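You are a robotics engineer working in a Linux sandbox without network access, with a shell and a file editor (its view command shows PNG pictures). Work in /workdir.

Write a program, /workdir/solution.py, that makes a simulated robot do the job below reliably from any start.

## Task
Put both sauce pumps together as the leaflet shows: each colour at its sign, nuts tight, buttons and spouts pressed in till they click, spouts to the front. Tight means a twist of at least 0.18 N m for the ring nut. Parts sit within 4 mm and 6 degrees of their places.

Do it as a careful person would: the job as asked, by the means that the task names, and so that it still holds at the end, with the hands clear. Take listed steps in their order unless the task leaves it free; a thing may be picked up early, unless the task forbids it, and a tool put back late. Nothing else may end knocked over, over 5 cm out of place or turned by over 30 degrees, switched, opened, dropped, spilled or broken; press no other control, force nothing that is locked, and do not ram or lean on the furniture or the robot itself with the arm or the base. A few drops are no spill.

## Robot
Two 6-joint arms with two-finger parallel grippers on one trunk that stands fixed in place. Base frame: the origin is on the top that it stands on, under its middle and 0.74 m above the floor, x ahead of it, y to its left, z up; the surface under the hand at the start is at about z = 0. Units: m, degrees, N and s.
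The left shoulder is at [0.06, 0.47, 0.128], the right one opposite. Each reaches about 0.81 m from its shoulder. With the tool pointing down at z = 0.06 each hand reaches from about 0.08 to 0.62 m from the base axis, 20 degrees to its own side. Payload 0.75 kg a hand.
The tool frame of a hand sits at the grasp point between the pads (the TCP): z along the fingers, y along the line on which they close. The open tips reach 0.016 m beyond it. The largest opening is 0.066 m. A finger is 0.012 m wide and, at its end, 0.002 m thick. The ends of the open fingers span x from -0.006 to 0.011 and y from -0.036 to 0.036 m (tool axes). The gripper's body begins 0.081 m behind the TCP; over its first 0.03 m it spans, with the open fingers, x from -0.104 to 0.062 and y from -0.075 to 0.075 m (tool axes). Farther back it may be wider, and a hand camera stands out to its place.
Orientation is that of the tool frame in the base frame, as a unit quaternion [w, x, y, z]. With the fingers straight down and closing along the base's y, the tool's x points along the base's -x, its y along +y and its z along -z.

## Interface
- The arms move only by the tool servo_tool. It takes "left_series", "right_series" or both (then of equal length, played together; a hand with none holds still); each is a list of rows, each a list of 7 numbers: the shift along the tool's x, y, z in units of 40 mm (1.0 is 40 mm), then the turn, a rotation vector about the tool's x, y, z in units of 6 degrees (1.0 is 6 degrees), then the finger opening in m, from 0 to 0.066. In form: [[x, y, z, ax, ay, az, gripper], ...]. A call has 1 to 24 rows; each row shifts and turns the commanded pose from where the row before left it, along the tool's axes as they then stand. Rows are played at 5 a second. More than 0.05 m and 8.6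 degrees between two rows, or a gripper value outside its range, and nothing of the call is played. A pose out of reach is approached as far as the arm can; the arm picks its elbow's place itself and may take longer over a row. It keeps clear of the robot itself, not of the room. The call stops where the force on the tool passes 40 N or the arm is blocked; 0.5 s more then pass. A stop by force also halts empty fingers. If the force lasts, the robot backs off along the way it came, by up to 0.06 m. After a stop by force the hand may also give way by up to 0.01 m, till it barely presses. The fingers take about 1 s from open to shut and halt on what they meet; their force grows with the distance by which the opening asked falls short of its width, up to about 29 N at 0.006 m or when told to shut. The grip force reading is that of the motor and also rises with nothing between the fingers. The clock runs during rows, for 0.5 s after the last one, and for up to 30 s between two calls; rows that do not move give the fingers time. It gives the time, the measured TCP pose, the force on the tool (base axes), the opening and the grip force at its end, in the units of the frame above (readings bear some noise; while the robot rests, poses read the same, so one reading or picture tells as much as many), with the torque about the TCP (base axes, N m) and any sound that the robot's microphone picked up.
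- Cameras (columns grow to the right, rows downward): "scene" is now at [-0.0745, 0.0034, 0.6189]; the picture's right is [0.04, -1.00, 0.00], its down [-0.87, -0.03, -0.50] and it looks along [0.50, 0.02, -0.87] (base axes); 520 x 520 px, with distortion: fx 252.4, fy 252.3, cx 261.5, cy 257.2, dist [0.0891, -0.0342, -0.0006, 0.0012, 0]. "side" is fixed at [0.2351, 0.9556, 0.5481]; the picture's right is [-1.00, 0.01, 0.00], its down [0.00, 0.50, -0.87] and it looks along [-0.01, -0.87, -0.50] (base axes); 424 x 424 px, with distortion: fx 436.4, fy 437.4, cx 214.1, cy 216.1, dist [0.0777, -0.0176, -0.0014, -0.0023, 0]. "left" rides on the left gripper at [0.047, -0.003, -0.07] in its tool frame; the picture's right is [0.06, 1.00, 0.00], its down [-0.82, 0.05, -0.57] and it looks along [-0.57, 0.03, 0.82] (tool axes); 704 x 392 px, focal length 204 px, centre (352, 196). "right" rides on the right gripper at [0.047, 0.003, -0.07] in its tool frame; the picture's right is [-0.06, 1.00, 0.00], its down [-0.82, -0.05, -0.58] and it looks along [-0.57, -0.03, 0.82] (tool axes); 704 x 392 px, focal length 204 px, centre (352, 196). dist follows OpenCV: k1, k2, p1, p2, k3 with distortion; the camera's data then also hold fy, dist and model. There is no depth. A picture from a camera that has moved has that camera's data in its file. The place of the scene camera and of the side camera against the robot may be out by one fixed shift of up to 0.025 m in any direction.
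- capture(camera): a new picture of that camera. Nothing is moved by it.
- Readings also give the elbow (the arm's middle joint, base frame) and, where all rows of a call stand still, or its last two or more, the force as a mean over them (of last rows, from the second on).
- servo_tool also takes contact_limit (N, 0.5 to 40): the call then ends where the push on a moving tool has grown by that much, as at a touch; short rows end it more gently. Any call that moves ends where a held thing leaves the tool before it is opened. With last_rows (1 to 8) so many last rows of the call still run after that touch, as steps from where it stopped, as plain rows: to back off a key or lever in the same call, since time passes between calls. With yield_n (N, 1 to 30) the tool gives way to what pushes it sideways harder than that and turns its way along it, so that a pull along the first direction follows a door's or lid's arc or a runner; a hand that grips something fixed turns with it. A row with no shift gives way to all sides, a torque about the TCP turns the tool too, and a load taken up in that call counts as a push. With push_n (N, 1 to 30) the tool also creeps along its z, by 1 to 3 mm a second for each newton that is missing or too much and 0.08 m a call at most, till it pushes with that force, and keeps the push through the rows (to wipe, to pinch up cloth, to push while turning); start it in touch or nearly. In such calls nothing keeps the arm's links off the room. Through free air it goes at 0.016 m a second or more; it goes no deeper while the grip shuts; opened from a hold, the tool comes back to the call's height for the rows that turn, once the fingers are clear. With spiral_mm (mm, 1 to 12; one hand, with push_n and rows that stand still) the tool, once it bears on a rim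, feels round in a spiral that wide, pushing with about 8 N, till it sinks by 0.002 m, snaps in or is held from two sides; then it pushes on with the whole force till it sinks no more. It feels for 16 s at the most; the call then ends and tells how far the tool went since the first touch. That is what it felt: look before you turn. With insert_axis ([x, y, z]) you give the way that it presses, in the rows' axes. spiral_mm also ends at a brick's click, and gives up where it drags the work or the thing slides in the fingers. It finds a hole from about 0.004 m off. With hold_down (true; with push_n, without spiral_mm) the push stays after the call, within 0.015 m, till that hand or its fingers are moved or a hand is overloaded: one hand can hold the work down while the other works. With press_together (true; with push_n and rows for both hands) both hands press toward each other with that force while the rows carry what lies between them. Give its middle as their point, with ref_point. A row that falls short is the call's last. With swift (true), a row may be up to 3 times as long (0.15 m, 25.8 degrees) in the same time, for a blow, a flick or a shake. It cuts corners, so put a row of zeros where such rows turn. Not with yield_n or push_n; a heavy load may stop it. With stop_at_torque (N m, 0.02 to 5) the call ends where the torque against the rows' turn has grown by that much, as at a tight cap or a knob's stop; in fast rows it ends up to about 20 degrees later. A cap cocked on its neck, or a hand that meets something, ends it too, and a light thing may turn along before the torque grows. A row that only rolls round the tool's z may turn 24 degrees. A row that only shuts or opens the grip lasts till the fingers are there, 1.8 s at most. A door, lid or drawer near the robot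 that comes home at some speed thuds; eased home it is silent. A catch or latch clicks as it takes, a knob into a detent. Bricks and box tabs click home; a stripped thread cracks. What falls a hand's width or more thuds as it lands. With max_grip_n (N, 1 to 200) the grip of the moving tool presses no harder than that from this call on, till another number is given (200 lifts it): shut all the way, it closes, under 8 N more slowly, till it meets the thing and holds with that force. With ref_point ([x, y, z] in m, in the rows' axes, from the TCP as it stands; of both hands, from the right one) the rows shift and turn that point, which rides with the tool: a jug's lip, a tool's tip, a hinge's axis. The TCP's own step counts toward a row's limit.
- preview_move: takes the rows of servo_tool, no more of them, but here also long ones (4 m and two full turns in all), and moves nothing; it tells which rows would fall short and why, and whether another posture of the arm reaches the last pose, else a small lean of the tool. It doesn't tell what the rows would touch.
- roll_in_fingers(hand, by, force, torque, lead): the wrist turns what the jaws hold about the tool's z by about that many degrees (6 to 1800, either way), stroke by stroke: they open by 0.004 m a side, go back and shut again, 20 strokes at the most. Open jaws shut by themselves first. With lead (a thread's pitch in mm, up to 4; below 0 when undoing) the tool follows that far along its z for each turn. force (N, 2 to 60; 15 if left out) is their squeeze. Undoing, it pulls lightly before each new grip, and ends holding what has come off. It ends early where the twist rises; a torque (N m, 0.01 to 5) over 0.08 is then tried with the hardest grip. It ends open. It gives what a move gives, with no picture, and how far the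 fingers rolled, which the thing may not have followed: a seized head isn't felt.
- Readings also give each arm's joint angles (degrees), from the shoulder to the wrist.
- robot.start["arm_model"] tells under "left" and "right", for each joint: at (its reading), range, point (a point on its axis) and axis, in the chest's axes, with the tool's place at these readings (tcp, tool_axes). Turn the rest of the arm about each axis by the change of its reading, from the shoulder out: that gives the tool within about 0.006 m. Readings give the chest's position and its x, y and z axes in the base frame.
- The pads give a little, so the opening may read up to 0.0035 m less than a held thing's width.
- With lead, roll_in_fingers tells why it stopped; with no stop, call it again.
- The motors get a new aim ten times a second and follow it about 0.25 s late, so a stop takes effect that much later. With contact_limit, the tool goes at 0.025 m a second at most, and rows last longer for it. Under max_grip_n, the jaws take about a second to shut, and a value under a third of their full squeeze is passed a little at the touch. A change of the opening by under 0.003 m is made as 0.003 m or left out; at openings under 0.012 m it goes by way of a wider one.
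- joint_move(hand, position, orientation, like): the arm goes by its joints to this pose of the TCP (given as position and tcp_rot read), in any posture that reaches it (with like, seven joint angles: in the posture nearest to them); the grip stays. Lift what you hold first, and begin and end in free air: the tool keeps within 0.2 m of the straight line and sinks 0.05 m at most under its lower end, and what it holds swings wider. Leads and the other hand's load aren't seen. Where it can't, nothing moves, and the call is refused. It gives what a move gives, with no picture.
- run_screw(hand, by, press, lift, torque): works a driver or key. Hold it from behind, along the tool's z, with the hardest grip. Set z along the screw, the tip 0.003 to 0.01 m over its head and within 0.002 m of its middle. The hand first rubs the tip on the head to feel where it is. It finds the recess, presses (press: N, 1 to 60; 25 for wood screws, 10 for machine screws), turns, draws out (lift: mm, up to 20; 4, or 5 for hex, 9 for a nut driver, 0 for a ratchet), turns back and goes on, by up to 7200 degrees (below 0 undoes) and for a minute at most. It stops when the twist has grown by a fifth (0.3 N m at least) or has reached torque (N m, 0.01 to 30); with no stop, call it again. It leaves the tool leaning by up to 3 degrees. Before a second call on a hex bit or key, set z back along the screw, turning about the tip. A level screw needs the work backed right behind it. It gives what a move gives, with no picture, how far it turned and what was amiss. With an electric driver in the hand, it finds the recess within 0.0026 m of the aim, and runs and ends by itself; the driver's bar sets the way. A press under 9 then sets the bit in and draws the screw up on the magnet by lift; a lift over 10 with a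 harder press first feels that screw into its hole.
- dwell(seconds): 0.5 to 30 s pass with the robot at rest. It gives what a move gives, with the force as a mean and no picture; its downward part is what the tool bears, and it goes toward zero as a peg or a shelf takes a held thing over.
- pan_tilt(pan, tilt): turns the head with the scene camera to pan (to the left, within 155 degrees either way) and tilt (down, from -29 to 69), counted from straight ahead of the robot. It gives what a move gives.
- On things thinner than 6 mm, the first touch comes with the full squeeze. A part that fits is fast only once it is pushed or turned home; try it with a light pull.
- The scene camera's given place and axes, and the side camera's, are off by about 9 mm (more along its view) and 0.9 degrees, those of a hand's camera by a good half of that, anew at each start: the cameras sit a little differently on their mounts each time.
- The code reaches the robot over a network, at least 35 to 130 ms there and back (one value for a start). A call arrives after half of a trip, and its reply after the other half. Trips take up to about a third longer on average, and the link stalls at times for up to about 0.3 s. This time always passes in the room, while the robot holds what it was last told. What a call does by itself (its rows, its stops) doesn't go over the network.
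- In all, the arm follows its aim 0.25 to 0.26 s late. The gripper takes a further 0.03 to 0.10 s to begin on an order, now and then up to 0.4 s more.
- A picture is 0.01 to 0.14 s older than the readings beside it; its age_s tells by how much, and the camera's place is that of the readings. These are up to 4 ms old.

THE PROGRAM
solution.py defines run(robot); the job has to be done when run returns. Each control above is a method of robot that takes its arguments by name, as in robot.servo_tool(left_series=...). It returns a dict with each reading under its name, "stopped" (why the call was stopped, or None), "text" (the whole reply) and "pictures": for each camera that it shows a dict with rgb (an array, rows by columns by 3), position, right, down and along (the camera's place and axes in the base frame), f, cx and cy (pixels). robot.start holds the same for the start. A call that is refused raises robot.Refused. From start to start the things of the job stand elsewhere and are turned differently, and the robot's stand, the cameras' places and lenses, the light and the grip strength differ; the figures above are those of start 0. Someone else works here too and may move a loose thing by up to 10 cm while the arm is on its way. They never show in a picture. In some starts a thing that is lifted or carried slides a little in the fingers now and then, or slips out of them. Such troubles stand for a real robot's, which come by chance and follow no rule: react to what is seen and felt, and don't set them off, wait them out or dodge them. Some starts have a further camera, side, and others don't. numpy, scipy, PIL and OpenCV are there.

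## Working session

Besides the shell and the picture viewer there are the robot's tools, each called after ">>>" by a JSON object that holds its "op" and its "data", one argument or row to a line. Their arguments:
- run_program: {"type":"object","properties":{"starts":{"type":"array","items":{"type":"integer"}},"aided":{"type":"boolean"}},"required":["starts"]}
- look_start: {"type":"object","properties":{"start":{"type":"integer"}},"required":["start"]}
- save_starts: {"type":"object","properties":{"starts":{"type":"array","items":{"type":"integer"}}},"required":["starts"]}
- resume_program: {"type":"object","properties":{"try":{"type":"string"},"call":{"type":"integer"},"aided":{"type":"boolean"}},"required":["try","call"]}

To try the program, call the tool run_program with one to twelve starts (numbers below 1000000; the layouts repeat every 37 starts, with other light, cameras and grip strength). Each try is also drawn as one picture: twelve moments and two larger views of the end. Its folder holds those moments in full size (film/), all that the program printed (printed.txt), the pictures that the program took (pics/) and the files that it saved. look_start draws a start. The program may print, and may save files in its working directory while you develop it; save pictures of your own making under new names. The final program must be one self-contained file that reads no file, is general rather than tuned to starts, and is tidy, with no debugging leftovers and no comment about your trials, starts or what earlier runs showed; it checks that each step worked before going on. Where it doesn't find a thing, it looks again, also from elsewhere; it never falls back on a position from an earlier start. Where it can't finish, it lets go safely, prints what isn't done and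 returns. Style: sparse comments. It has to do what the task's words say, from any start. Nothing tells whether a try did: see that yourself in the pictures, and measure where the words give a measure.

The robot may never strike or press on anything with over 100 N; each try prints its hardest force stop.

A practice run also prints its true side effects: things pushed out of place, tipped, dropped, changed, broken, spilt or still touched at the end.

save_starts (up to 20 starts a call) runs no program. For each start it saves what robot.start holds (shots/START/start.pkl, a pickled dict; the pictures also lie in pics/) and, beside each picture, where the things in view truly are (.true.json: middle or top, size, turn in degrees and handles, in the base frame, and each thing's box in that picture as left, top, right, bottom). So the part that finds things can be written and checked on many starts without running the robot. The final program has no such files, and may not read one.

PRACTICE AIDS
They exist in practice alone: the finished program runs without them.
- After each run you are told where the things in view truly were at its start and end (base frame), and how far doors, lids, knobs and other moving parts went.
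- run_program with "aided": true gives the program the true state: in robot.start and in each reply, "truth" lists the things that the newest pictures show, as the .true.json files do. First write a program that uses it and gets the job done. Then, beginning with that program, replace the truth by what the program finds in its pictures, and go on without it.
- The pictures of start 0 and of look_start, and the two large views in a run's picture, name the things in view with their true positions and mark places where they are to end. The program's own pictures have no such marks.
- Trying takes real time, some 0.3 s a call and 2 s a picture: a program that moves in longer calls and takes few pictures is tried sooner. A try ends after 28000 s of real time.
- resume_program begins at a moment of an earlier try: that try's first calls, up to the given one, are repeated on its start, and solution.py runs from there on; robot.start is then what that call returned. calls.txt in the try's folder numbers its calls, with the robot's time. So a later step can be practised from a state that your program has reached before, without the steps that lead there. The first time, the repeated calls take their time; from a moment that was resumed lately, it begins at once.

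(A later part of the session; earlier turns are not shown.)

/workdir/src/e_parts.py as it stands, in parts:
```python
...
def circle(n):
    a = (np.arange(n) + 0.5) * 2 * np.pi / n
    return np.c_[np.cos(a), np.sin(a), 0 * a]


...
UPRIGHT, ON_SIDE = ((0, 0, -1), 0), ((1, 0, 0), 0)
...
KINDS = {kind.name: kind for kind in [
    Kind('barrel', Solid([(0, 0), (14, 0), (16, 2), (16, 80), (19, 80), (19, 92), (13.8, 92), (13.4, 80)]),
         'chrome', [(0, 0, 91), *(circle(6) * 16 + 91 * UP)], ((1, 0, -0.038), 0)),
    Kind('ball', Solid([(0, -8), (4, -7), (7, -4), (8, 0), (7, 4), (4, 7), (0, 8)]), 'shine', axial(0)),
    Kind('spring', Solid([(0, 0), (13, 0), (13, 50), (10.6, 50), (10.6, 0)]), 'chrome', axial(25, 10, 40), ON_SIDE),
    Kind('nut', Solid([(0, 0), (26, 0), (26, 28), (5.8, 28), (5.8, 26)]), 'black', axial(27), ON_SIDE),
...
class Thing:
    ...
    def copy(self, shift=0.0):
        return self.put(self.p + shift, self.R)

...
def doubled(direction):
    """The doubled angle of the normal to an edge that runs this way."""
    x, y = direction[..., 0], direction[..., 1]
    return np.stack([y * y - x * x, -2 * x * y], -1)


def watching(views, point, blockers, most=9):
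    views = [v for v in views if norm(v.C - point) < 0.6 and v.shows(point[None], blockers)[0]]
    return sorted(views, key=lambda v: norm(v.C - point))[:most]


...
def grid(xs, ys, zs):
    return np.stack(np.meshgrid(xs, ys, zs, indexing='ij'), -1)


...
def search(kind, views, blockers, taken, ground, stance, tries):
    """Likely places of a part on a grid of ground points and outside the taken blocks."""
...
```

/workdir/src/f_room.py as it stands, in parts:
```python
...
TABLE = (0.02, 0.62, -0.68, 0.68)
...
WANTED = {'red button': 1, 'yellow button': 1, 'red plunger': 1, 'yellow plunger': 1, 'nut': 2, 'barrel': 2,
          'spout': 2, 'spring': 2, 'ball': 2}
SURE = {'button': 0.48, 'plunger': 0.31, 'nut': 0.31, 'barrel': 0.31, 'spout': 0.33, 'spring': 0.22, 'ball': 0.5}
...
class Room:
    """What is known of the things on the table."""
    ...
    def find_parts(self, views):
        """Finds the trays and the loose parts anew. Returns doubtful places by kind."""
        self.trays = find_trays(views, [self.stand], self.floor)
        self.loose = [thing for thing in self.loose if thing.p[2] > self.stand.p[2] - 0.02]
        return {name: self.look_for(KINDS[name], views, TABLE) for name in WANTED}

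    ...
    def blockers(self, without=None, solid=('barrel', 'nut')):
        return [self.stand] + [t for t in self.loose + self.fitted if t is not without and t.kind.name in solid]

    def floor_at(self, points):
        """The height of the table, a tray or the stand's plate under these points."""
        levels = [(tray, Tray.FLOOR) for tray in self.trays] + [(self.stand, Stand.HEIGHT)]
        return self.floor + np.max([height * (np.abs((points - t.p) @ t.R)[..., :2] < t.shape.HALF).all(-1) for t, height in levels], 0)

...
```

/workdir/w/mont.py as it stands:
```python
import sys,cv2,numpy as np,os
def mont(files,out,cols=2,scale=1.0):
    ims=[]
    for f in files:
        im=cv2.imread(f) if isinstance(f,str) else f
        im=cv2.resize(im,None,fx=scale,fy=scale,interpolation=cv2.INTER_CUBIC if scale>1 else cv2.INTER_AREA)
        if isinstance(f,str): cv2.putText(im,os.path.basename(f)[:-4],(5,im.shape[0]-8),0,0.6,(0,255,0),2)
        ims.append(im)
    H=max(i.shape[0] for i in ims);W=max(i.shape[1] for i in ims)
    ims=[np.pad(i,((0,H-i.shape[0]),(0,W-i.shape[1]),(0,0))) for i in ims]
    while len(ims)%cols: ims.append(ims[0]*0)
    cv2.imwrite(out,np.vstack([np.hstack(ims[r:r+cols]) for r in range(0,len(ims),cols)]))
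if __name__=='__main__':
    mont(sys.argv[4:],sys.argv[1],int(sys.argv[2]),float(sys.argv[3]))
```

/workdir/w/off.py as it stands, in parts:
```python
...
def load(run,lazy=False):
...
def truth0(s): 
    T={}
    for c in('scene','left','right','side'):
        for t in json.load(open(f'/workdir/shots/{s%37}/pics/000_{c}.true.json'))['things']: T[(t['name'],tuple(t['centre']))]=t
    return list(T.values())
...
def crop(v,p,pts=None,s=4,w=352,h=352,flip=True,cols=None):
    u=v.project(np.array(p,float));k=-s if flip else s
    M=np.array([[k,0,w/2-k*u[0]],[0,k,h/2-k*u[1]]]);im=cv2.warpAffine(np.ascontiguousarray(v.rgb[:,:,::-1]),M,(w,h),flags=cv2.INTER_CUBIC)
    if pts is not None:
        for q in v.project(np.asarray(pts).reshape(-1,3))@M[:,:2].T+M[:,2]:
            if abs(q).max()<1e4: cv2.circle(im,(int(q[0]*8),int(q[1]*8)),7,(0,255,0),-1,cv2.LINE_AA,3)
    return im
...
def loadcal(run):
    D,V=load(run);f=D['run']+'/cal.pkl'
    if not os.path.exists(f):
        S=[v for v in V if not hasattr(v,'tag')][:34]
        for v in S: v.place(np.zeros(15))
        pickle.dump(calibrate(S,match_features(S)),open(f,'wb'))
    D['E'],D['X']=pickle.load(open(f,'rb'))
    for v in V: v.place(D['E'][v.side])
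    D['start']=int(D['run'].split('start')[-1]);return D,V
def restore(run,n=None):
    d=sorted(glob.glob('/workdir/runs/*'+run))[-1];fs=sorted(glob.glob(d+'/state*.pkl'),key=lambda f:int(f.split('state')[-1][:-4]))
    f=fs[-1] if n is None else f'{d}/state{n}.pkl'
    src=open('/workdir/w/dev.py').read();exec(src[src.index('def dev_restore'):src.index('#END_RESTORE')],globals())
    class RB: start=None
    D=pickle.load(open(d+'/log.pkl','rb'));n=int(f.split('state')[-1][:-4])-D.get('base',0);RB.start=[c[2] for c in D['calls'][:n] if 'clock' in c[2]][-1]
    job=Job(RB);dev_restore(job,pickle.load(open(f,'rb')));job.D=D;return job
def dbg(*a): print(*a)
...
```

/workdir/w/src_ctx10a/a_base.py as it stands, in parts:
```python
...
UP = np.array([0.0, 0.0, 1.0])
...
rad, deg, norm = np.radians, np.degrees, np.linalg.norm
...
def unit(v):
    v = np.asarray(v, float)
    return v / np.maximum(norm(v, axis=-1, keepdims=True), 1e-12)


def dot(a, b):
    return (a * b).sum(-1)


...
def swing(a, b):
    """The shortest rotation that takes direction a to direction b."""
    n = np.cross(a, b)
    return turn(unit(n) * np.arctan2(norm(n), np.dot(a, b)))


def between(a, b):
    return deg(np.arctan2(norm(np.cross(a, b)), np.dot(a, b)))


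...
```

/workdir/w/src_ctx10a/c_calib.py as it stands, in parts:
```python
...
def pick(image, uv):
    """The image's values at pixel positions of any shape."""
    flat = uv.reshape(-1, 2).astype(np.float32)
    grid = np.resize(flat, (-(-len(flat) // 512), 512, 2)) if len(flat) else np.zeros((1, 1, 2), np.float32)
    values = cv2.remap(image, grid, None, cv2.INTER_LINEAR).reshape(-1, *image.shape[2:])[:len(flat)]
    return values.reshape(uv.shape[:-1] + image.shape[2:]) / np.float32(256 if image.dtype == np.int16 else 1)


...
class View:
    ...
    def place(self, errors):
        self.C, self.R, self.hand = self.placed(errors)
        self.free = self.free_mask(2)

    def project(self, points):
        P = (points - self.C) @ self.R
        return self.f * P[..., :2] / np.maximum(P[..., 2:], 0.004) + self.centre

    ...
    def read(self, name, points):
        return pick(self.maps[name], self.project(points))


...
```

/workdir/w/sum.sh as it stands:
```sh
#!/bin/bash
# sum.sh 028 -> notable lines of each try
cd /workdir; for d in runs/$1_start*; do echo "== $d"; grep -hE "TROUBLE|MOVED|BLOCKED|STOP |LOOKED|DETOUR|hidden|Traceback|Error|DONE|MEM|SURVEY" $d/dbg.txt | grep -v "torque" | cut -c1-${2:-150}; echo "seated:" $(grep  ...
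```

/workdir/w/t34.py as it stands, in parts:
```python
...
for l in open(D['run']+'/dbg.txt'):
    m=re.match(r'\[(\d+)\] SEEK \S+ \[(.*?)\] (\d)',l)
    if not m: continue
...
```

>>> {"op": "run_program", "data": {
  "starts": [35,11,12,13,18,20,29],
  "aided": true
}}

```text
start 35: the program ran to its end; ended at 1225 s after 638 calls; force stops 0; side effects: none; picture: runs/034_start35/film.png
truly, at the start (base frame, m): sauce stand middle [0.23, 0.001, 0.071], turned -27.0 degrees; pump barrel middle [0.364, 0.341, 0.054], turned 48.0 degrees; valve ball middle [0.49, 0.301, 0.008], turned -92.0 degrees; pump spring middle [0.295, 0.185, 0.033], turned -115.0 degrees; red plunger middle [0.342, -0.444, 0.032], turned 102.0 degrees; pump barrel middle [0.372, -0.224, 0.054], turned 133.0 degrees; valve ball middle [0.22, -0.402, 0.019], turned -133.0 degrees; pump spring middle [0.352, -0.319, 0.033], turned 62.0 degrees; yellow plunger middle [0.436, 0.237, 0.04], turned 145.0 degrees; ring nut middle [0.292, 0.35, 0.022], turned -91.0 degrees; red pump button middle [0.29, 0.273, 0.022], turned -91.0 degrees; spout middle [0.383, 0.186, 0.044], turned -91.0 degrees; ring nut middle [0.266, -0.228, 0.022], turned -85.0 degrees; yellow pump button middle [0.273, -0.304, 0.022], turned -85.0 degrees; spout middle [0.374, -0.381, 0.044], turned -85.0 degrees; purple parts tray middle [0.327, -0.297, 0.015], turned -85.0 degrees
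truly, at the end (base frame, m): sauce stand middle [0.23, 0.001, 0.071], turned -27.0 degrees; pump barrel middle [0.183, 0.04, 0.107], turned -2.0 degrees; valve ball middle [0.183, 0.04, 0.073], turned -89.0 degrees; pump spring middle [0.183, 0.04, 0.096], turned 178.0 degrees; pump barrel middle [0.29, -0.013, 0.107], turned 163.0 degrees; yellow plunger middle [0.29, -0.013, 0.153], turned 145.0 degrees; ring nut middle [0.183, 0.041, 0.143], turned -102.0 degrees; red pump button middle [0.183, 0.041, 0.188], turned -129.0 degrees; spout middle [0.141, -0.041, 0.162], turned -28.0 degrees; ring nut middle [0.291, -0.013, 0.143], turned 69.0 degrees; yellow pump button middle [0.29, -0.013, 0.188], turned -18.0 degrees; spout middle [0.251, -0.096, 0.162], turned -24.0 degrees; purple parts tray middle [0.327, -0.297, 0.015], turned -85.0 degrees; grey parts tray middle [0.345, 0.275, 0.015], turned -91.0 degrees; sauce pump leaflet middle [0.593, 0.352, 0.133], turned -89.0 degrees
Trying again: the nut is not where it was
UNDONE []

start 11: the program ran to its end; ended at 1053 s after 562 calls; force stops 0; side effects: none; picture: runs/034_start11/film.png
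truly, at the start (base frame, m): sauce stand middle [0.257, 0.027, 0.071], turned 81.0 degrees; pump barrel middle [0.372, 0.387, 0.054], turned -5.0 degrees; valve ball middle [0.216, 0.356, 0.008], turned 11.0 degrees; pump spring middle [0.397, 0.317, 0.033], turned -71.0 degrees; red plunger middle [0.35, -0.291, 0.04], turned -114.0 degrees; pump barrel middle [0.406, -0.291, 0.054], turned 31.0 degrees; valve ball middle [0.351, -0.185, 0.016], turned 111.0 degrees; pump spring middle [0.475, -0.254, 0.025], turned -33.0 degrees; yellow plunger middle [0.365, 0.268, 0.04], turned 169.0 degrees; ring nut middle [0.299, 0.403, 0.022], turned -97.0 degrees; red pump button middle [0.289, 0.327, 0.022], turned -97.0 degrees; spout middle [0.373, 0.23, 0.044], turned -97.0 degrees; ring nut middle [0.285, -0.185, 0.022], turned -90.0 degrees; yellow pump button middle [0.267, -0.267, 0.022], turned -150.0 degrees; spout middle [0.38, -0.348, 0.044], turned -90.0 degrees; grey parts tray middle [0.344, 0.322, 0.015], turned -97.0 degrees
truly, at the end (base frame, m): sauce stand middle [0.257, 0.027, 0.071], turned 82.0 degrees; pump barrel middle [0.251, 0.088, 0.107], turned -41.0 degrees; valve ball middle [0.251, 0.088, 0.073], turned -46.0 degrees; pump spring middle [0.251, 0.088, 0.096], turned -161.0 degrees; red plunger middle [0.233, -0.03, 0.153], turned -115.0 degrees; pump barrel middle [0.233, -0.03, 0.107], turned 42.0 degrees; valve ball middle [0.233, -0.03, 0.073], turned -169.0 degrees; pump spring middle [0.233, -0.029, 0.096], turned 33.0 degrees; yellow plunger middle [0.251, 0.088, 0.153], turned -156.0 degrees; ring nut middle [0.251, 0.088, 0.143], turned -86.0 degrees; red pump button middle [0.233, -0.03, 0.188], turned -81.0 degrees;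 spout middle [0.342, 0.075, 0.162], turned 81.0 degrees; ring nut middle [0.233, -0.03, 0.143], turned 12.0 degrees; yellow pump button middle [0.251, 0.088, 0.188], turned -60.0 degrees; spout middle [0.324, -0.044, 0.162], turned 81.0 degrees; grey parts tray middle [0.344, 0.322, 0.015], turned -97.0 degrees
UNDONE []

start 12: the program ran to its end; ended at 1089 s after 566 calls; force stops 0; side effects: none; picture: runs/034_start12/film.png
truly, at the start (base frame, m): sauce stand middle [0.251, -0.07, 0.071], turned -8.0 degrees; pump barrel middle [0.412, 0.338, 0.054], turned -31.0 degrees; valve ball middle [0.226, 0.193, 0.019], turned 68.0 degrees; pump spring middle [0.322, 0.231, 0.033], turned 166.0 degrees; red plunger middle [0.475, -0.337, 0.032], turned 114.0 degrees; pump barrel middle [0.43, -0.236, 0.054], turned 98.0 degrees; valve ball middle [0.473, -0.426, 0.008], turned -178.0 degrees; pump spring middle [0.331, -0.326, 0.033], turned -129.0 degrees; yellow plunger middle [0.384, 0.262, 0.04], turned 67.0 degrees; ring nut middle [0.287, 0.354, 0.022], turned -89.0 degrees; red pump button middle [0.289, 0.277, 0.022], turned -89.0 degrees; spout middle [0.385, 0.193, 0.044], turned -89.0 degrees; ring nut middle [0.282, -0.245, 0.022], turned -92.0 degrees; yellow pump button middle [0.28, -0.322, 0.022], turned -92.0 degrees; spout middle [0.371, -0.41, 0.044], turned -92.0 degrees; purple parts tray middle [0.335, -0.321, 0.015], turned -92.0 degrees
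truly, at the end (base frame, m): sauce stand middle [0.251, -0.07, 0.071], turned -8.0 degrees; pump barrel middle [0.194, -0.046, 0.107], turned -79.0 degrees; valve ball middle [0.194, -0.046, 0.073], turned -13.0 degrees; pump spring middle [0.193, -0.046, 0.096], turned 147.0 degrees; red plunger middle [0.194, -0.046, 0.153], turned 180.0 degrees; pump barrel middle [0.313, -0.062, 0.107], turned 143.0 degrees; pump spring middle [0.313, -0.062, 0.096], turned -73.0 degrees; yellow plunger middle [0.313, -0.063, 0.153], turned 22.0 degrees; ring nut middle [0.194, -0.047, 0.143], turned -74.0 degrees; red pump button middle [0.194, -0.046, 0.188], turned -109.0 degrees; spout middle [0.182, -0.138, 0.162], turned -8.0 degrees; ring nut middle [0.313, -0.063, 0.143], turned 5.0 degrees; yellow pump button middle [0.313, -0.063, 0.188], turned -62.0 degrees; spout middle [0.3, -0.154, 0.162], turned -8.0 degrees; purple parts tray middle [0.335, -0.322, 0.015], turned -92.0 degrees; grey parts tray middle [0.344, 0.281, 0.015], turned -89.0 degrees
UNDONE []

start 13: the program ran to its end; ended at 1087 s after 555 calls; force stops 0; side effects: none; picture: runs/034_start13/film.png
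truly, at the start (base frame, m): sauce stand middle [0.242, 0.008, 0.071], turned -173.0 degrees; pump barrel middle [0.365, 0.424, 0.054], turned -91.0 degrees; valve ball middle [0.199, 0.362, 0.016], turned 94.0 degrees; pump spring middle [0.343, 0.371, 0.033], turned -9.0 degrees; red plunger middle [0.282, -0.289, 0.04], turned 160.0 degrees; pump barrel middle [0.353, -0.218, 0.054], turned -90.0 degrees; valve ball middle [0.413, -0.367, 0.008], turned -27.0 degrees; pump spring middle [0.288, -0.239, 0.033], turned -179.0 degrees; yellow plunger middle [0.302, 0.44, 0.04], turned -115.0 degrees; ring nut middle [0.24, 0.414, 0.022], turned -91.0 degrees; red pump button middle [0.238, 0.337, 0.022], turned -91.0 degrees; spout middle [0.33, 0.249, 0.044], turned -91.0 degrees; ring nut middle [0.228, -0.23, 0.022], turned -90.0 degrees; yellow pump button middle [0.227, -0.307, 0.022], turned -90.0 degrees; spout middle [0.321, -0.394, 0.044], turned -90.0 degrees; grey parts tray middle [0.293, 0.338, 0.015], turned -91.0 degrees
truly, at the end (base frame, m): sauce stand middle [0.242, 0.008, 0.071], turned -173.0 degrees; pump barrel middle [0.304, 0.0, 0.107], turned -141.0 degrees; pump spring middle [0.304, 0.0, 0.096], turned -48.0 degrees; red plunger middle [0.304, 0.0, 0.153], turned -170.0 degrees; valve ball middle [0.304, 0.0, 0.073], turned 166.0 degrees; pump spring middle [0.184, -0.014, 0.096], turned -150.0 degrees; yellow plunger middle [0.184, -0.014, 0.153], turned 141.0 degrees; ring nut middle [0.303, 0.0, 0.143], turned 12.0 degrees; red pump button middle [0.304, 0.0, 0.188], turned -9.0 degrees; spout middle [0.292, 0.091, 0.162], turned -173.0 degrees; ring nut middle [0.184, -0.014, 0.143], turned -116.0 degrees; yellow pump button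 middle [0.184, -0.014, 0.188], turned -45.0 degrees; spout middle [0.174, 0.078, 0.162], turned -174.0 degrees; grey parts tray middle [0.293, 0.338, 0.015], turned -91.0 degrees; purple parts tray middle [0.282, -0.306, 0.015], turned -90.0 degrees; sauce pump leaflet middle [0.562, 0.359, 0.133], turned -90.0 degrees
UNDONE []

start 18: the program ran to its end; ended at 1449 s after 731 calls; force stops 0; side effects: none; picture: runs/034_start18/film.png
truly, at the start (base frame, m): sauce stand middle [0.226, 0.041, 0.071], turned -163.0 degrees; pump barrel middle [0.371, 0.284, 0.054], turned 42.0 degrees; valve ball middle [0.411, 0.177, 0.008], turned 25.0 degrees; pump spring middle [0.302, 0.395, 0.033], turned 73.0 degrees; red plunger middle [0.355, -0.246, 0.04], turned -30.0 degrees; pump barrel middle [0.326, -0.171, 0.054], turned -94.0 degrees; valve ball middle [0.384, -0.378, 0.019], turned -9.0 degrees; pump spring middle [0.296, -0.24, 0.033], turned 17.0 degrees; yellow plunger middle [0.293, 0.173, 0.032], turned 178.0 degrees; ring nut middle [0.235, 0.385, 0.022], turned -90.0 degrees; red pump button middle [0.244, 0.31, 0.022], turned 109.0 degrees; spout middle [0.329, 0.222, 0.044], turned -90.0 degrees; ring nut middle [0.245, -0.172, 0.022], turned -101.0 degrees; yellow pump button middle [0.231, -0.248, 0.022], turned -101.0 degrees; spout middle [0.308, -0.35, 0.044], turned -101.0 degrees; grey parts tray middle [0.29, 0.31, 0.015], turned -90.0 degrees
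truly, at the end (base frame, m): sauce stand middle [0.226, 0.041, 0.071], turned -163.0 degrees; pump barrel middle [0.288, 0.044, 0.107], turned 2.0 degrees; valve ball middle [0.288, 0.044, 0.073], turned -172.0 degrees; pump spring middle [0.288, 0.044, 0.096], turned 20.0 degrees; red plunger middle [0.288, 0.044, 0.153], turned 0.0 degrees; pump barrel middle [0.173, 0.01, 0.107], turned -122.0 degrees; valve ball middle [0.173, 0.01, 0.073], turned 21.0 degrees; pump spring middle [0.174, 0.01, 0.096], turned 74.0 degrees; yellow plunger middle [0.173, 0.009, 0.153], turned 179.0 degrees; ring nut middle [0.288, 0.044, 0.143], turned 180.0 degrees; red pump button middle [0.288, 0.044, 0.188], turned 101.0 degrees; spout middle [0.261, 0.132, 0.162], turned -163.0 degrees; ring nut middle [0.173, 0.01, 0.143], turned -120.0 degrees; yellow pump button middle [0.173, 0.009, 0.188], turned -85.0 degrees; spout middle [0.147, 0.098, 0.162], turned -164.0 degrees; grey parts tray middle [0.29, 0.31, 0.015], turned -90.0 degrees
Trying again: the fingers have missed the ball
Trying again: the nut is not where it was
UNDONE []

start 20: the program ran to its end; ended at 1248 s after 675 calls; force stops 0; side effects: none; picture: runs/034_start20/film.png
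truly, at the start (base frame, m): sauce stand middle [0.252, 0.027, 0.071], turned 152.0 degrees; pump barrel middle [0.384, 0.388, 0.054], turned 64.0 degrees; valve ball middle [0.162, 0.313, 0.008], turned 65.0 degrees; pump spring middle [0.281, 0.444, 0.025], turned -176.0 degrees; red plunger middle [0.425, -0.173, 0.032], turned -141.0 degrees; pump barrel middle [0.324, -0.197, 0.054], turned -123.0 degrees; valve ball middle [0.424, -0.339, 0.008], turned 167.0 degrees; pump spring middle [0.202, -0.378, 0.033], turned 130.0 degrees; yellow plunger middle [0.309, 0.294, 0.04], turned -113.0 degrees; ring nut middle [0.239, 0.369, 0.022], turned -90.0 degrees; red pump button middle [0.224, 0.297, 0.022], turned 104.0 degrees; spout middle [0.334, 0.207, 0.044], turned -90.0 degrees; ring nut middle [0.23, -0.2, 0.022], turned -90.0 degrees; yellow pump button middle [0.23, -0.277, 0.022], turned -90.0 degrees; spout middle [0.325, -0.363, 0.044], turned -90.0 degrees; grey parts tray middle [0.294, 0.295, 0.015], turned -90.0 degrees
truly, at the end (base frame, m): sauce stand middle [0.252, 0.027, 0.071], turned 153.0 degrees; pump barrel middle [0.192, 0.041, 0.107], turned -21.0 degrees; valve ball middle [0.192, 0.041, 0.073], turned -55.0 degrees; pump spring middle [0.192, 0.042, 0.096], turned 109.0 degrees; red plunger middle [0.297, -0.014, 0.153], turned -118.0 degrees; pump barrel middle [0.297, -0.014, 0.107], turned -116.0 degrees; valve ball middle [0.297, -0.014, 0.073], turned -145.0 degrees; pump spring middle [0.297, -0.014, 0.096], turned -92.0 degrees; yellow plunger middle [0.192, 0.041, 0.153], turned -158.0 degrees; ring nut middle [0.191, 0.042, 0.143], turned -138.0 degrees; red pump button middle [0.297, -0.014, 0.188], turned 111.0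 degrees; spout middle [0.234, 0.123, 0.162], turned 153.0 degrees; ring nut middle [0.298, -0.014, 0.143], turned -114.0 degrees; yellow pump button middle [0.192, 0.041, 0.188], turned -7.0 degrees; spout middle [0.34, 0.068, 0.162], turned 154.0 degrees; grey parts tray middle [0.294, 0.295, 0.015], turned -90.0 degrees
Trying again: the red button is not where it was
UNDONE []

start 29: the program ran to its end; ended at 1207 s after 585 calls; force stops 0; side effects: none; picture: runs/034_start29/film.png
truly, at the start (base frame, m): sauce stand middle [0.231, 0.035, 0.071], turned 8.0 degrees; pump barrel middle [0.387, 0.379, 0.054], turned -134.0 degrees; valve ball middle [0.37, 0.28, 0.016], turned -46.0 degrees; pump spring middle [0.445, 0.262, 0.033], turned 32.0 degrees; red plunger middle [0.206, -0.152, 0.032], turned 87.0 degrees; pump barrel middle [0.369, -0.205, 0.054], turned 5.0 degrees; valve ball middle [0.434, -0.39, 0.008], turned -143.0 degrees; pump spring middle [0.444, -0.215, 0.033], turned 70.0 degrees; yellow plunger middle [0.243, 0.382, 0.041], turned 84.0 degrees; ring nut middle [0.299, 0.342, 0.022], turned 90.0 degrees; red pump button middle [0.292, 0.282, 0.022], turned -90.0 degrees; spout middle [0.387, 0.197, 0.044], turned -90.0 degrees; ring nut middle [0.298, -0.191, 0.022], turned -86.0 degrees; yellow pump button middle [0.304, -0.268, 0.022], turned -86.0 degrees; spout middle [0.405, -0.347, 0.044], turned -86.0 degrees; grey parts tray middle [0.347, 0.285, 0.015], turned -90.0 degrees
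truly, at the end (base frame, m): sauce stand middle [0.231, 0.035, 0.071], turned 8.0 degrees; pump barrel middle [0.289, 0.058, 0.107], turned 166.0 degrees; valve ball middle [0.37, 0.28, 0.016], turned -46.0 degrees; pump spring middle [0.445, 0.262, 0.033], turned 32.0 degrees; red plunger middle [0.206, -0.152, 0.032], turned 87.0 degrees; pump barrel middle [0.17, 0.041, 0.107], turned 43.0 degrees; pump spring middle [0.444, -0.215, 0.033], turned 70.0 degrees; yellow plunger middle [0.243, 0.382, 0.041], turned 84.0 degrees; ring nut middle [0.299, 0.342, 0.022], turned 90.0 degrees; red pump button middle [0.292, 0.282, 0.022], turned -90.0 degrees; spout middle [0.387, 0.197, 0.044], turned -90.0 degrees; ring nut middle [0.298, -0.191, 0.022], turned -86.0 degrees; yellow pump button middle [0.304, -0.268, 0.022], turned -86.0 degrees; spout middle [0.405, -0.347, 0.044], turned -86.0 degrees; grey parts tray middle [0.347, 0.285, 0.015], turned -90.0 degrees; purple parts tray middle [0.359, -0.262, 0.015], turned -86.0 degrees
Trying again: the ball does not show in its seat
Trying again: there is no way to bring the ball
Trying again: there is no way to bring the ball
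Trying again: there is no way to bring the ball
UNDONE [('ball', 'yellow')]
```

```bash
cd /workdir; bash w/sum.sh 034 130; grep -n -A32 "STEP ball" runs/034_start29/dbg.txt | head -50 | cut -c1-150
```

```text
== runs/034_start11
[74] SURVEY {} but72 but74 plu59 plu58 nut63 nut54 bar70 bar64 spo56 spo48 spr41 spr40 bal77 bal70
[562] DONE 1053.0 []
[562] MEM 378 CPU 71
seated: bar2.37 bar2.63 bal1.89 bal1.89 spr2.82 spr3.05 plu1.89 plu1.19 nut2.54 nut2.34 but2.41 but2.37 spo2.12 spo1.33
stand min: 0.45,134 0.50,124 0.51,99 0.52,100 seeks 0
== runs/034_start12
[74] SURVEY {} but71 but76 plu55 plu61 nut61 nut49 bar62 bar61 spo49 spo45 spr48 spr42 bal80 bal56
[503]   in hand MOVED [ 2.02  0.34 -5.59] [0.16 5.69 0.45] score 0.33 width 9.5 ERR -0,-1,-0 t6/3
[503]   BLOCKED
[517]   BLOCKED
[566] DONE 1088.6 []
[566] MEM 377 CPU 78
seated: bar2.36 bar2.27 bal2.01 bal1.70 spr2.25 spr3.43 plu1.67 plu1.57 nut2.30 nut2.23 but2.04 but2.15 spo1.68 spo1.79
stand min: 0.41,89 0.47,117 0.48,143 0.49,132 seeks 0
== runs/034_start13
[74] SURVEY {} but65 but75 plu59 plu59 nut55 nut47 bar69 bar60 spo53 spo42 spr51 spr38 bal73 bal66
[555] DONE 1087.0 []
[555] MEM 375 CPU 126
seated: bar2.47 bar2.46 bal1.89 bal1.98 spr3.26 spr2.88 plu1.90 plu1.56 nut1.94 nut2.37 but2.16 but1.99 spo2.37 spo1.60
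stand min: 0.44,102 0.48,143 0.51,126 0.51,48 seeks 0
== runs/034_start18
[74] SURVEY {} but69 but75 plu61 plu58 nut58 nut53 bar65 bar62 spo53 spo48 spr56 spr40 bal89 bal56
[141] TROUBLE the fingers have missed the ball
[218] LOOKED 33 {}
[358] TROUBLE the nut is not where it was
[432] LOOKED 32 {}
[731] DONE 1449.3 []
[731] MEM 383 CPU 117
seated: bar2.50 bar2.49 bal2.02 bal1.73 spr4.05 spr4.14 plu1.56 plu1.49 nut2.41 nut2.43 but2.29 but2.01 spo1.99 spo2.25
stand min: 0.39,80 0.42,118 0.53,141 0.55,167 seeks 0
== runs/034_start20
[74] SURVEY {} but69 but70 plu53 plu60 nut55 nut50 bar65 bar62 spo56 spo47 spr51 spr37 bal81 bal61
[200]   in hand MOVED [ 0.87 -0.14 12.08] [-0. -0.  0.] score 0.33 width 24.6 ERR -1,1,-11 t0/0
[274]   in hand MOVED [-1.09 -0.41  5.31] [-0.04 -0.11  0.04] score 0.54 width 51.1 ERR 0,0,-2 t0/0
[452] TROUBLE the red button is not where it was
[528] LOOKED 33 {}
[576]   BLOCKED
[583]   BLOCKED
[593]   BLOCKED
[602]   BLOCKED
[675] DONE 1247.8 []
[675] MEM 382 CPU 94
seated: bar2.44 bar2.45 bal1.87 bal1.75 spr1.98 spr2.50 plu1.52 plu1.77 nut2.44 nut2.26 but2.19 but2.38 spo1.74 spo1.76
stand min: 0.43,128 0.46,102 0.48,101 0.51,103 seeks 0
== runs/034_start29
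[245] SURVEY {'ball': 1} but76 but70 plu49 plu34 nut64 nut48 bar60 bar60 spo50 spo50 spr43 spr42 bal59
[323] TROUBLE the ball does not show in its seat
[406] LOOKED 32 {}
[406] TROUBLE there is no way to bring the ball
[497] LOOKED 33 {}
[497] TROUBLE there is no way to bring the ball
[580] LOOKED 32 {}
[580] TROUBLE there is no way to bring the ball
[585] DONE 1206.6 [('ball', 'yellow'), ('spring', 'red'), ('spring', 'yellow'), ('plunger', 'red'), ('plunger', 'yellow'), ('nut',
[585] MEM 407 CPU 138
seated: bar2.25 bar2.60 bal1.39 bal0.73 bal0.74 bal0.73 bal0.67
stand min: 0.54,209 0.56,116 0.58,251 0.60,216 seeks 25
== runs/034_start35
[92] SURVEY {} but76 but71 plu52 plu62 nut65 nut49 bar62 bar57 spo51 spo47 spr47 spr41 bal49 bal42
[293] TROUBLE the nut is not where it was
[369] LOOKED 33 {}
[379]   in hand MOVED [0.29 0.28 6.31] [-0.06  0.23 -0.  ] score 0.48 width 50.0 ERR -3,1,-2 t0/1
[638] DONE 1225.0 []
[638] MEM 412 CPU 89
seated: bar2.28 bar2.63 bal1.59 bal1.58 spr2.63 spr1.42 plu1.23 plu1.40 nut2.36 nut2.23 but2.10 but2.17 spo1.56 spo1.90
stand min: 0.45,104 0.48,114 0.49,121 0.51,158 seeks 2
56:[290] STEP ball red 2.8 [2.8, 3.0]
57-[290] take right ball tilt 8 [ 0.43 -0.39  0.01] 
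58-[294]   relocate [ 0.02 -0.28  0.01] score 0.42
59-[299]   miss [ 0.34  0.17 -1.04] width 14.0 ERR -1,1,1 t0/3
60-[303]   stand moved [-0.26  0.72 -0.35] -0.0 score 0.60 n 216
61-[307]   hone [ 0.43 -0.22 -1.1 ] lean 8.2
62-[311]   stand moved [-0.27  0.95 -0.24] 0.1 score 0.54 n 209
63-[311]   seated ball 1.39
64-[311]    T valve ball [170.  41.  73.] tilt 156 dyaw 63 stand [231.  35.  71.] 8.0
65-[311] STATE 311
66-[315]   stand moved [-0.01 -0.7  -0.66] 0.1 score 0.56 n 116
67-[315]   seated ball 0.73
68-[315]    T valve ball [170.  41.  73.] tilt 156 dyaw 63 stand [231.  35.  71.] 8.0
69-[317]   stand moved [ 0.53 -0.51 -0.54] 0.0 score 0.62 n 127
70-[317]   seated ball 0.74
71-[317]    T valve ball [170.  41.  73.] tilt 156 dyaw 63 stand [231.  35.  71.] 8.0
72-[321]   stand moved [-0.58  1.03 -0.73] 0.0 score 0.58 n 251
73-[321]   seated ball 0.73
74-[321]    T valve ball [370. 280.  16.] tilt 0 dyaw -54 stand [231.  35.  71.] 8.0
75-[323]   stand moved [-0.26  0.56 -0.54] 0.1 score 0.61 n 207
76-[323]   seated ball 0.67
77-[323]    T valve ball [370. 280.  16.] tilt 0 dyaw -54 stand [231.  35.  71.] 8.0
78-[323] TROUBLE the ball does not show in its seat
79-[406] SEEK ball [0.37 0.28 0.02] 3 ['ball']
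80-[406] LOOKED 32 {}
81:[406] STEP ball yellow inf [inf]
82-[406] TROUBLE there is no way to bring the ball
83-[489] SEEK yellow plunger [0.24 0.38 0.02] 3 ['yellow plunger', 'ball']
84-[497] SEEK ball [0.37 0.28 0.02] 3 ['ball']
85-[497] LOOKED 33 {}
86:[497] STEP ball yellow inf [inf]
87-[497] TROUBLE there is no way to bring the ball
88-[580] SEEK ball [0.37 0.28 0.02] 3 ['ball']
89-[580] LOOKED 32 {}
90:[580] STEP ball yellow inf [inf]
91-[580] TROUBLE there is no way to bring the ball
92-[585] DONE 1206.6 [('ball', 'yellow'), ('spring', 'red'), ('spring', 'yellow'), ('plunger', 'red'), ('plunger', 'yellow'), ('nut', 'red'), ('nut', 
93-[585] MEM 407 CPU 138
```

```bash
cd /workdir; export OMP_NUM_THREADS=1; cat > w/t38.py <<'X'
exec(open('w/off.py').read())
job=restore('034_start29',311);rm=job.room
D,V=load('034_start29',lazy=True)
def get(v):
    v=copy.copy(v);v.rgb=cv2.imread(v.file)[:,:,::-1].copy();v.place(job.arms[int(v.side<0)].errors);return v
p=np.array([.37,.28,.016])
A=[get(v) for v in V if 76<v.call<=82]+[get(v) for v in V if 398<v.call<=406][-3:]
print([v.call for v in A])
ims=[crop(v,p,None,3,330,300) for v in A]
S=[get(v) for v in V[:17]];ims+=[crop(v,p,None,3,330,300) for v in watching(S,p,[])]
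cv2.imwrite('w/a.png',np.vstack([np.hstack(ims[k:k+4]) for k in (0,4)]))
for t in rm.loose: 
    if t.p[1]>0: print(t.kind.name,t.p*1000,between(t.R[:,2],UP))
X
python3 w/t38.py; head -3 runs/034_start29/dbg.txt; cat w/t18.py
```

```text
[77, 79, 82, 400, 403, 406]
red button [294.48 280.19   8.94] 1.8168881595220157
yellow plunger [241.89 379.52  11.96] 2.6860400736557772
nut [300.6  338.55   8.54] 1.3685272351347042
spout [423.99 194.91   8.09] 0.22107144922586192
spring [446.32 259.71   7.74] 0.37825036981201876
[82] SEEK ball [0.37 0.28 0.02] 3 ['ball']
[92] SEEK ball [ 0.47 -0.19  0.02] 3 ['ball']
[100] SEEK ball [0.46 0.17 0.02] 3 ['ball']
exec(open('w/off.py').read())
job=restore(sys.argv[1]);rm=job.room
for t in rm.loose: print(t.kind.name,t.p)
for b in rm.fixed[1:5]: print(b.middle,b.half,deg(turn_of(b.R)))
for t in rm.loose:
    if t.kind.sort==sys.argv[2]:
        for arm in job.arms:
            bl=job.blocks(arm,t);w=takes(arm,t,bl);print(t.p,arm.name,[round(x[0],1) for x in w],'gap',[round(float(b.distance(t.p)),3) for b in bl if b.distance(t.p)<0.03])
```

View /workdir/w/a.png

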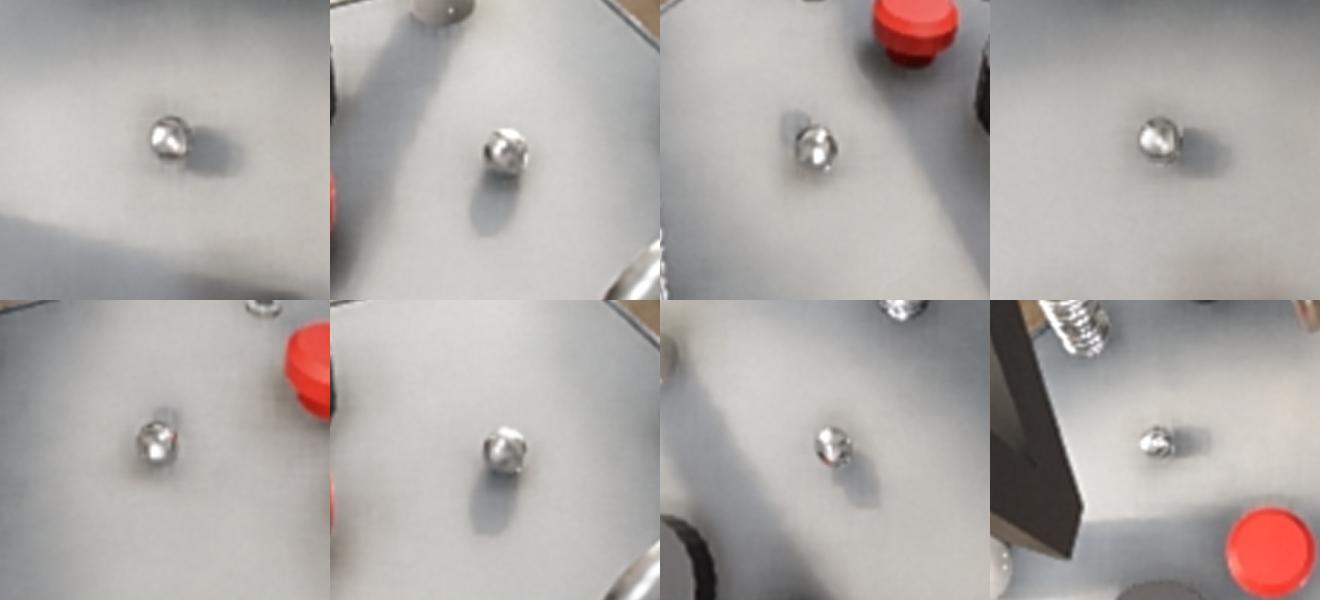

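```bash
cd /workdir; export OMP_NUM_THREADS=1; cat > w/t39.py <<'X'
# ball candidates dataset
exec(open('w/off.py').read())
import re
RAD=np.array([0.01,1.5,3,4.5,6,7,8,9,10,13])/1000
def samples(p,v):
    A=swing(UP,unit(p-v.C));c=circle(12)@A.T;P=p+RAD[:,None,None]*c;t=np.cross(unit(p-v.C),c)
    al=unit(v.project(P+1e-4*t)-v.project(P))
    return np.stack([v.read('white',P),v.read('texture',P),dot(v.read('lines',P),doubled(al)),dot(v.read('edges',P),doubled(al)),pick(v.free,v.project(P))]),norm(p-v.C)
for run in sys.argv[1:]:
    if os.path.exists(f'w/balls/{run}.pkl'): continue
    D,V=load(run,lazy=True)
    if not os.path.exists(D['run']+'/cal.pkl'): loadcal(run)
    E,X=pickle.load(open(D['run']+'/cal.pkl','rb'))
    def get(v):
        v=copy.copy(v);v.rgb=cv2.imread(v.file)[:,:,::-1].copy();v.place(E[v.side]);return v
    S=[get(v) for v in V[:34]];rm=Room(S,X);WANTED['ball']=0;SURE['spout']=0.28;rm.find_parts(S)
    s=int(run.split('start')[-1]);T=truth0(s);ts=[t for t in T if t['name']=='sauce stand'][0];off=rm.stand.p-np.r_[ts['centre'][:2],.1257]
    balls=[np.array(t['centre'])+off for t in T if t['name']=='valve ball']
    taken = rm.fixed + [b for t in [rm.stand] + rm.loose for b in t.blocks]+rm.holders
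    def cands(views,area,tries,tag):
        ground = grid(np.arange(*area[:2], 0.004), np.arange(*area[2:], 0.004), [0.0])[:, :, 0];ground[..., 2]=rm.floor_at(ground)
        o=[]
        for t in search(KINDS['ball'],views,rm.blockers(),taken,ground,UPRIGHT,tries):
            if any(norm(t.p-x['p'])<0.003 for x in o): continue
            o.append(dict(run=run,tag=tag,p=t.p,score=t.score,d=min(norm((t.p-b)[:2]) for b in balls),nb=len(balls),S=[samples(t.p,v) for v in watching(views,t.p,rm.blockers())]))
        return o
    out=cands(S,TABLE,30,'survey');del S
    if os.path.exists(D['run']+'/dbg.txt'):
      for l in open(D['run']+'/dbg.txt'):
        if 'SURVEY' in l: break
        m=re.match(r'\[(\d+)\] SEEK \S+ \[(.*?)\] (\d)',l)
        if m and int(m[3])>1:
            n=int(m[1]);place=np.array(m[2].split(),float)
            out+=cands([get(v) for v in V if v.call<=n][-int(m[3]):],np.repeat(place[:2],2)+[-.12,.12]*2,10,'close')
    pickle.dump(out,open(f'w/balls/{run}.pkl','wb'));print(run,len(out),flush=True)
X
mkdir -p w/balls; R=$(ls -d runs/027_* runs/028_* runs/029_* runs/030_* runs/032_* runs/034_* runs/009_start{21,29,34,2,14} | sed 's#runs/##'); A=$(echo "$R" | awk 'NR%2'); B=$(echo "$R" | awk 'NR%2==0'); (python3 w/t39.py $A > w/o1.txt 2>&1 &); timeout 570 python3 w/t39.py $B > w/o2.txt 2>&1; tail -n 3 w/o1.txt w/o2.txt; ls w/balls | wc -l; echo $R | wc -w
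```

```text
==> w/o1.txt <==
032_start45 26
034_start12 27
034_start18 25

==> w/o2.txt <==
034_start13 18
034_start20 23
034_start35 45
39
40
```

```bash
cd /workdir; grep -B7 -A3 "missed the ball" runs/034_start18/dbg.txt | cut -c1-140; grep -A8 "^\[218\] STEP" runs/034_start18/dbg.txt | head -4| cut -c1-140; echo; grep -B22 -A16 "^\[602\]   BLOCKED" runs/034_start20/dbg.txt | grep -v EXTRA| cut -c1-140; grep -B14 "^\[576\]   BLOCKED" runs/034_start20/dbg.txt | cut -c1-140
```

```text
[121]   seated barrel 2.49
[121]    T pump barrel [288.  44. 107.] tilt 0 dyaw 166 stand [226.  41.  71.] -163.0
[121] STATE 121
[121] STEP ball yellow 9.7 [2.5, 2.5, 10.0, 9.7]
[121] take right ball tilt 8 [ 0.38 -0.38  0.01] 
[125]   relocate [-4.6   3.24  0.02] score 0.44
[140]   miss [-2.51 -1.33 -6.4 ] width 0.0 ERR -144,25,1 t0/75
[141] TROUBLE the fingers have missed the ball
[218] LOOKED 33 {}
[218] STEP ball red 2.5 [2.5, 2.5, 1.6, 1.3]
[218] take left ball tilt 0 [0.41 0.18 0.01] 
[218] STEP ball red 2.5 [2.5, 2.5, 1.6, 1.3]
[218] take left ball tilt 0 [0.41 0.18 0.01] 
[221]   relocate [-0.46  0.02  0.01] score 0.47
[227]   miss [-0.89  0.25 -0.14] width 14.4 ERR 1,-1,0 t0/14

[573]   hone [-0.65 -0.35  1.17] lean 0.3
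[574]   in hand [ 0.12 -0.02 -0.01] [ 0.05 -0.03 -0.02] score 0.34 width 36.7 ERR 0,-2,2 t0/1
[576]   in hand [ 0.21 -0.01 -0.02] [ 0.04  0.08 -0.02] score 0.36 width 36.7 ERR 0,-2,2 t1/0
[576]   sunk [ 0.25 -0.83 -0.  ] [1.3 2.4 6.8]
[576]   BLOCKED
[578]   in hand [ 0.17 -0.01 -0.02] [ 0.05  0.02 -0.02] score 0.35 width 36.7 ERR 1,-1,3 t0/0
[580]   hone [-0.15 -0.33  2.68] lean 0.4
[581]   in hand [ 0.17  0.01 -0.02] [ 0.05  0.04 -0.02] score 0.36 width 36.7 ERR -0,-2,3 t0/1
[583]   in hand [ 0.13 -0.02 -0.01] [ 0.06  0.03 -0.03] score 0.36 width 36.7 ERR 0,-2,2 t1/0
[583]   sunk [ 0.29 -0.27 -0.21] [ 0.6  3.6 12. ]
[583]   BLOCKED
[585]   in hand [ 0.07 -0.04 -0.01] [ 0.04  0.11 -0.01] score 0.33 width 36.7 ERR 1,-2,3 t0/0
[590]   hone [ 0.53 -0.44 -0.29] lean 0.2
[591]   in hand [ 0.04 -0.03 -0.01] [ 0.05  0.08 -0.01] score 0.32 width 36.7 ERR 0,-2,3 t0/0
[593]   in hand [ 0.06 -0.02 -0.01] [ 0.05  0.17 -0.01] score 0.36 width 36.7 ERR 0,-2,2 t1/1
[593]   sunk [0.39 0.86 1.93] [ -6.9 -24.4  -8.9]
[593]   BLOCKED
[595]   in hand [ 0.06 -0.01 -0.01] [ 0.03  0.17 -0.01] score 0.35 width 36.7 ERR 1,-2,2 t0/0
[599]   hone [ 0.39  0.   -0.2 ] lean 0.6
[600]   in hand [ 0.01 -0.04 -0.  ] [ 0.04  0.06 -0.01] score 0.35 width 36.7 ERR 0,-1,2 t0/0
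[602]   in hand [ 0.07 -0.04 -0.01] [ 0.04  0.17 -0.02] score 0.35 width 36.7 ERR 1,-1,2 t1/1
[602]   sunk [-1.41  1.13  1.73] [1.6 7.  8.4]
[602]   BLOCKED
[604]   in hand [ 0.07 -0.04 -0.01] [ 0.04  0.17 -0.01] score 0.35 width 36.7 ERR 1,-2,2 t0/1
[606]   hone [ 0.16 -0.23  1.85] lean 1.4
[607]   in hand [ 0.1  -0.08 -0.01] [ 0.06  0.22 -0.02] score 0.36 width 36.7 ERR 1,-1,2 t1/1
[609]   in hand [ 0.16 -0.06 -0.02] [ 0.05  0.32 -0.03] score 0.39 width 36.7 ERR 1,-2,2 t2/2
[609]   sunk [-0.37 -1.01 -7.78] [1.9 4.4 2.8]
[610]   press 6 [191.42  39.97 176.26] [-0.5 -0.1  8.3] [-0.02 -0.46  1.06 -0.07 -0.8   0.05]
[614]   stand moved [ 0.06 -0.19 -0.04] -0.1 score 0.54 n 150
[614]   seated yellow button 2.38
[614]    T yellow pump button [192.  41. 188.] tilt 0 dyaw -160 stand [252.  27.  71.] 153.0
[614] STATE 614
[614] STEP spout red 1.7 [1.7, 1.9, 0.7, 0.7]
[614] take right spout tilt 14 [ 0.36 -0.36  0.01] 
[616]   relocate [-0.64 -0.43 -0.05] score 0.46
[622]   miss [0.22 0.17 0.36] width 9.7 ERR 0,-1,-0 t0/1
[625]   in hand [ 0.04  0.02 -0.01] [-0.07  0.19 -0.66] score 0.44 width 9.7 ERR 1,-1,0 t0/1
[554]   seated red button 2.19
[554]    T red pump button [297. -14. 188.] tilt 0 dyaw -42 stand [252.  27.  71.] 153.0
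[554] STATE 554
[554] STEP button yellow 0.4 [0.4]
[554] take right yellow button tilt 7 [ 0.23 -0.28  0.01] 
[557]   relocate [-0.17  0.14  0.04] score 0.57
[563]   miss [ 0.01 -0.17  0.22] width 36.7 ERR -1,-3,2 t1/0
[566]   in hand [ 0.15  0.03 -0.01] [-0.04  0.23  0.01] score 0.45 width 36.7 ERR -1,-1,1 t1/0
[568]   in hand [ 0.22 -0.   -0.03] [ 0.04  0.05 -0.01] score 0.32 width 36.7 ERR -0,-3,3 t2/4
[568]   stand moved [-0.13 -0.44  0.1 ] -0.1 score 0.60 n 127
[573]   hone [-0.65 -0.35  1.17] lean 0.3
[574]   in hand [ 0.12 -0.02 -0.01] [ 0.05 -0.03 -0.02] score 0.34 width 36.7 ERR 0,-2,2 t0/1
[576]   in hand [ 0.21 -0.01 -0.02] [ 0.04  0.08 -0.02] score 0.36 width 36.7 ERR 0,-2,2 t1/0
[576]   sunk [ 0.25 -0.83 -0.  ] [1.3 2.4 6.8]
[576]   BLOCKED
```

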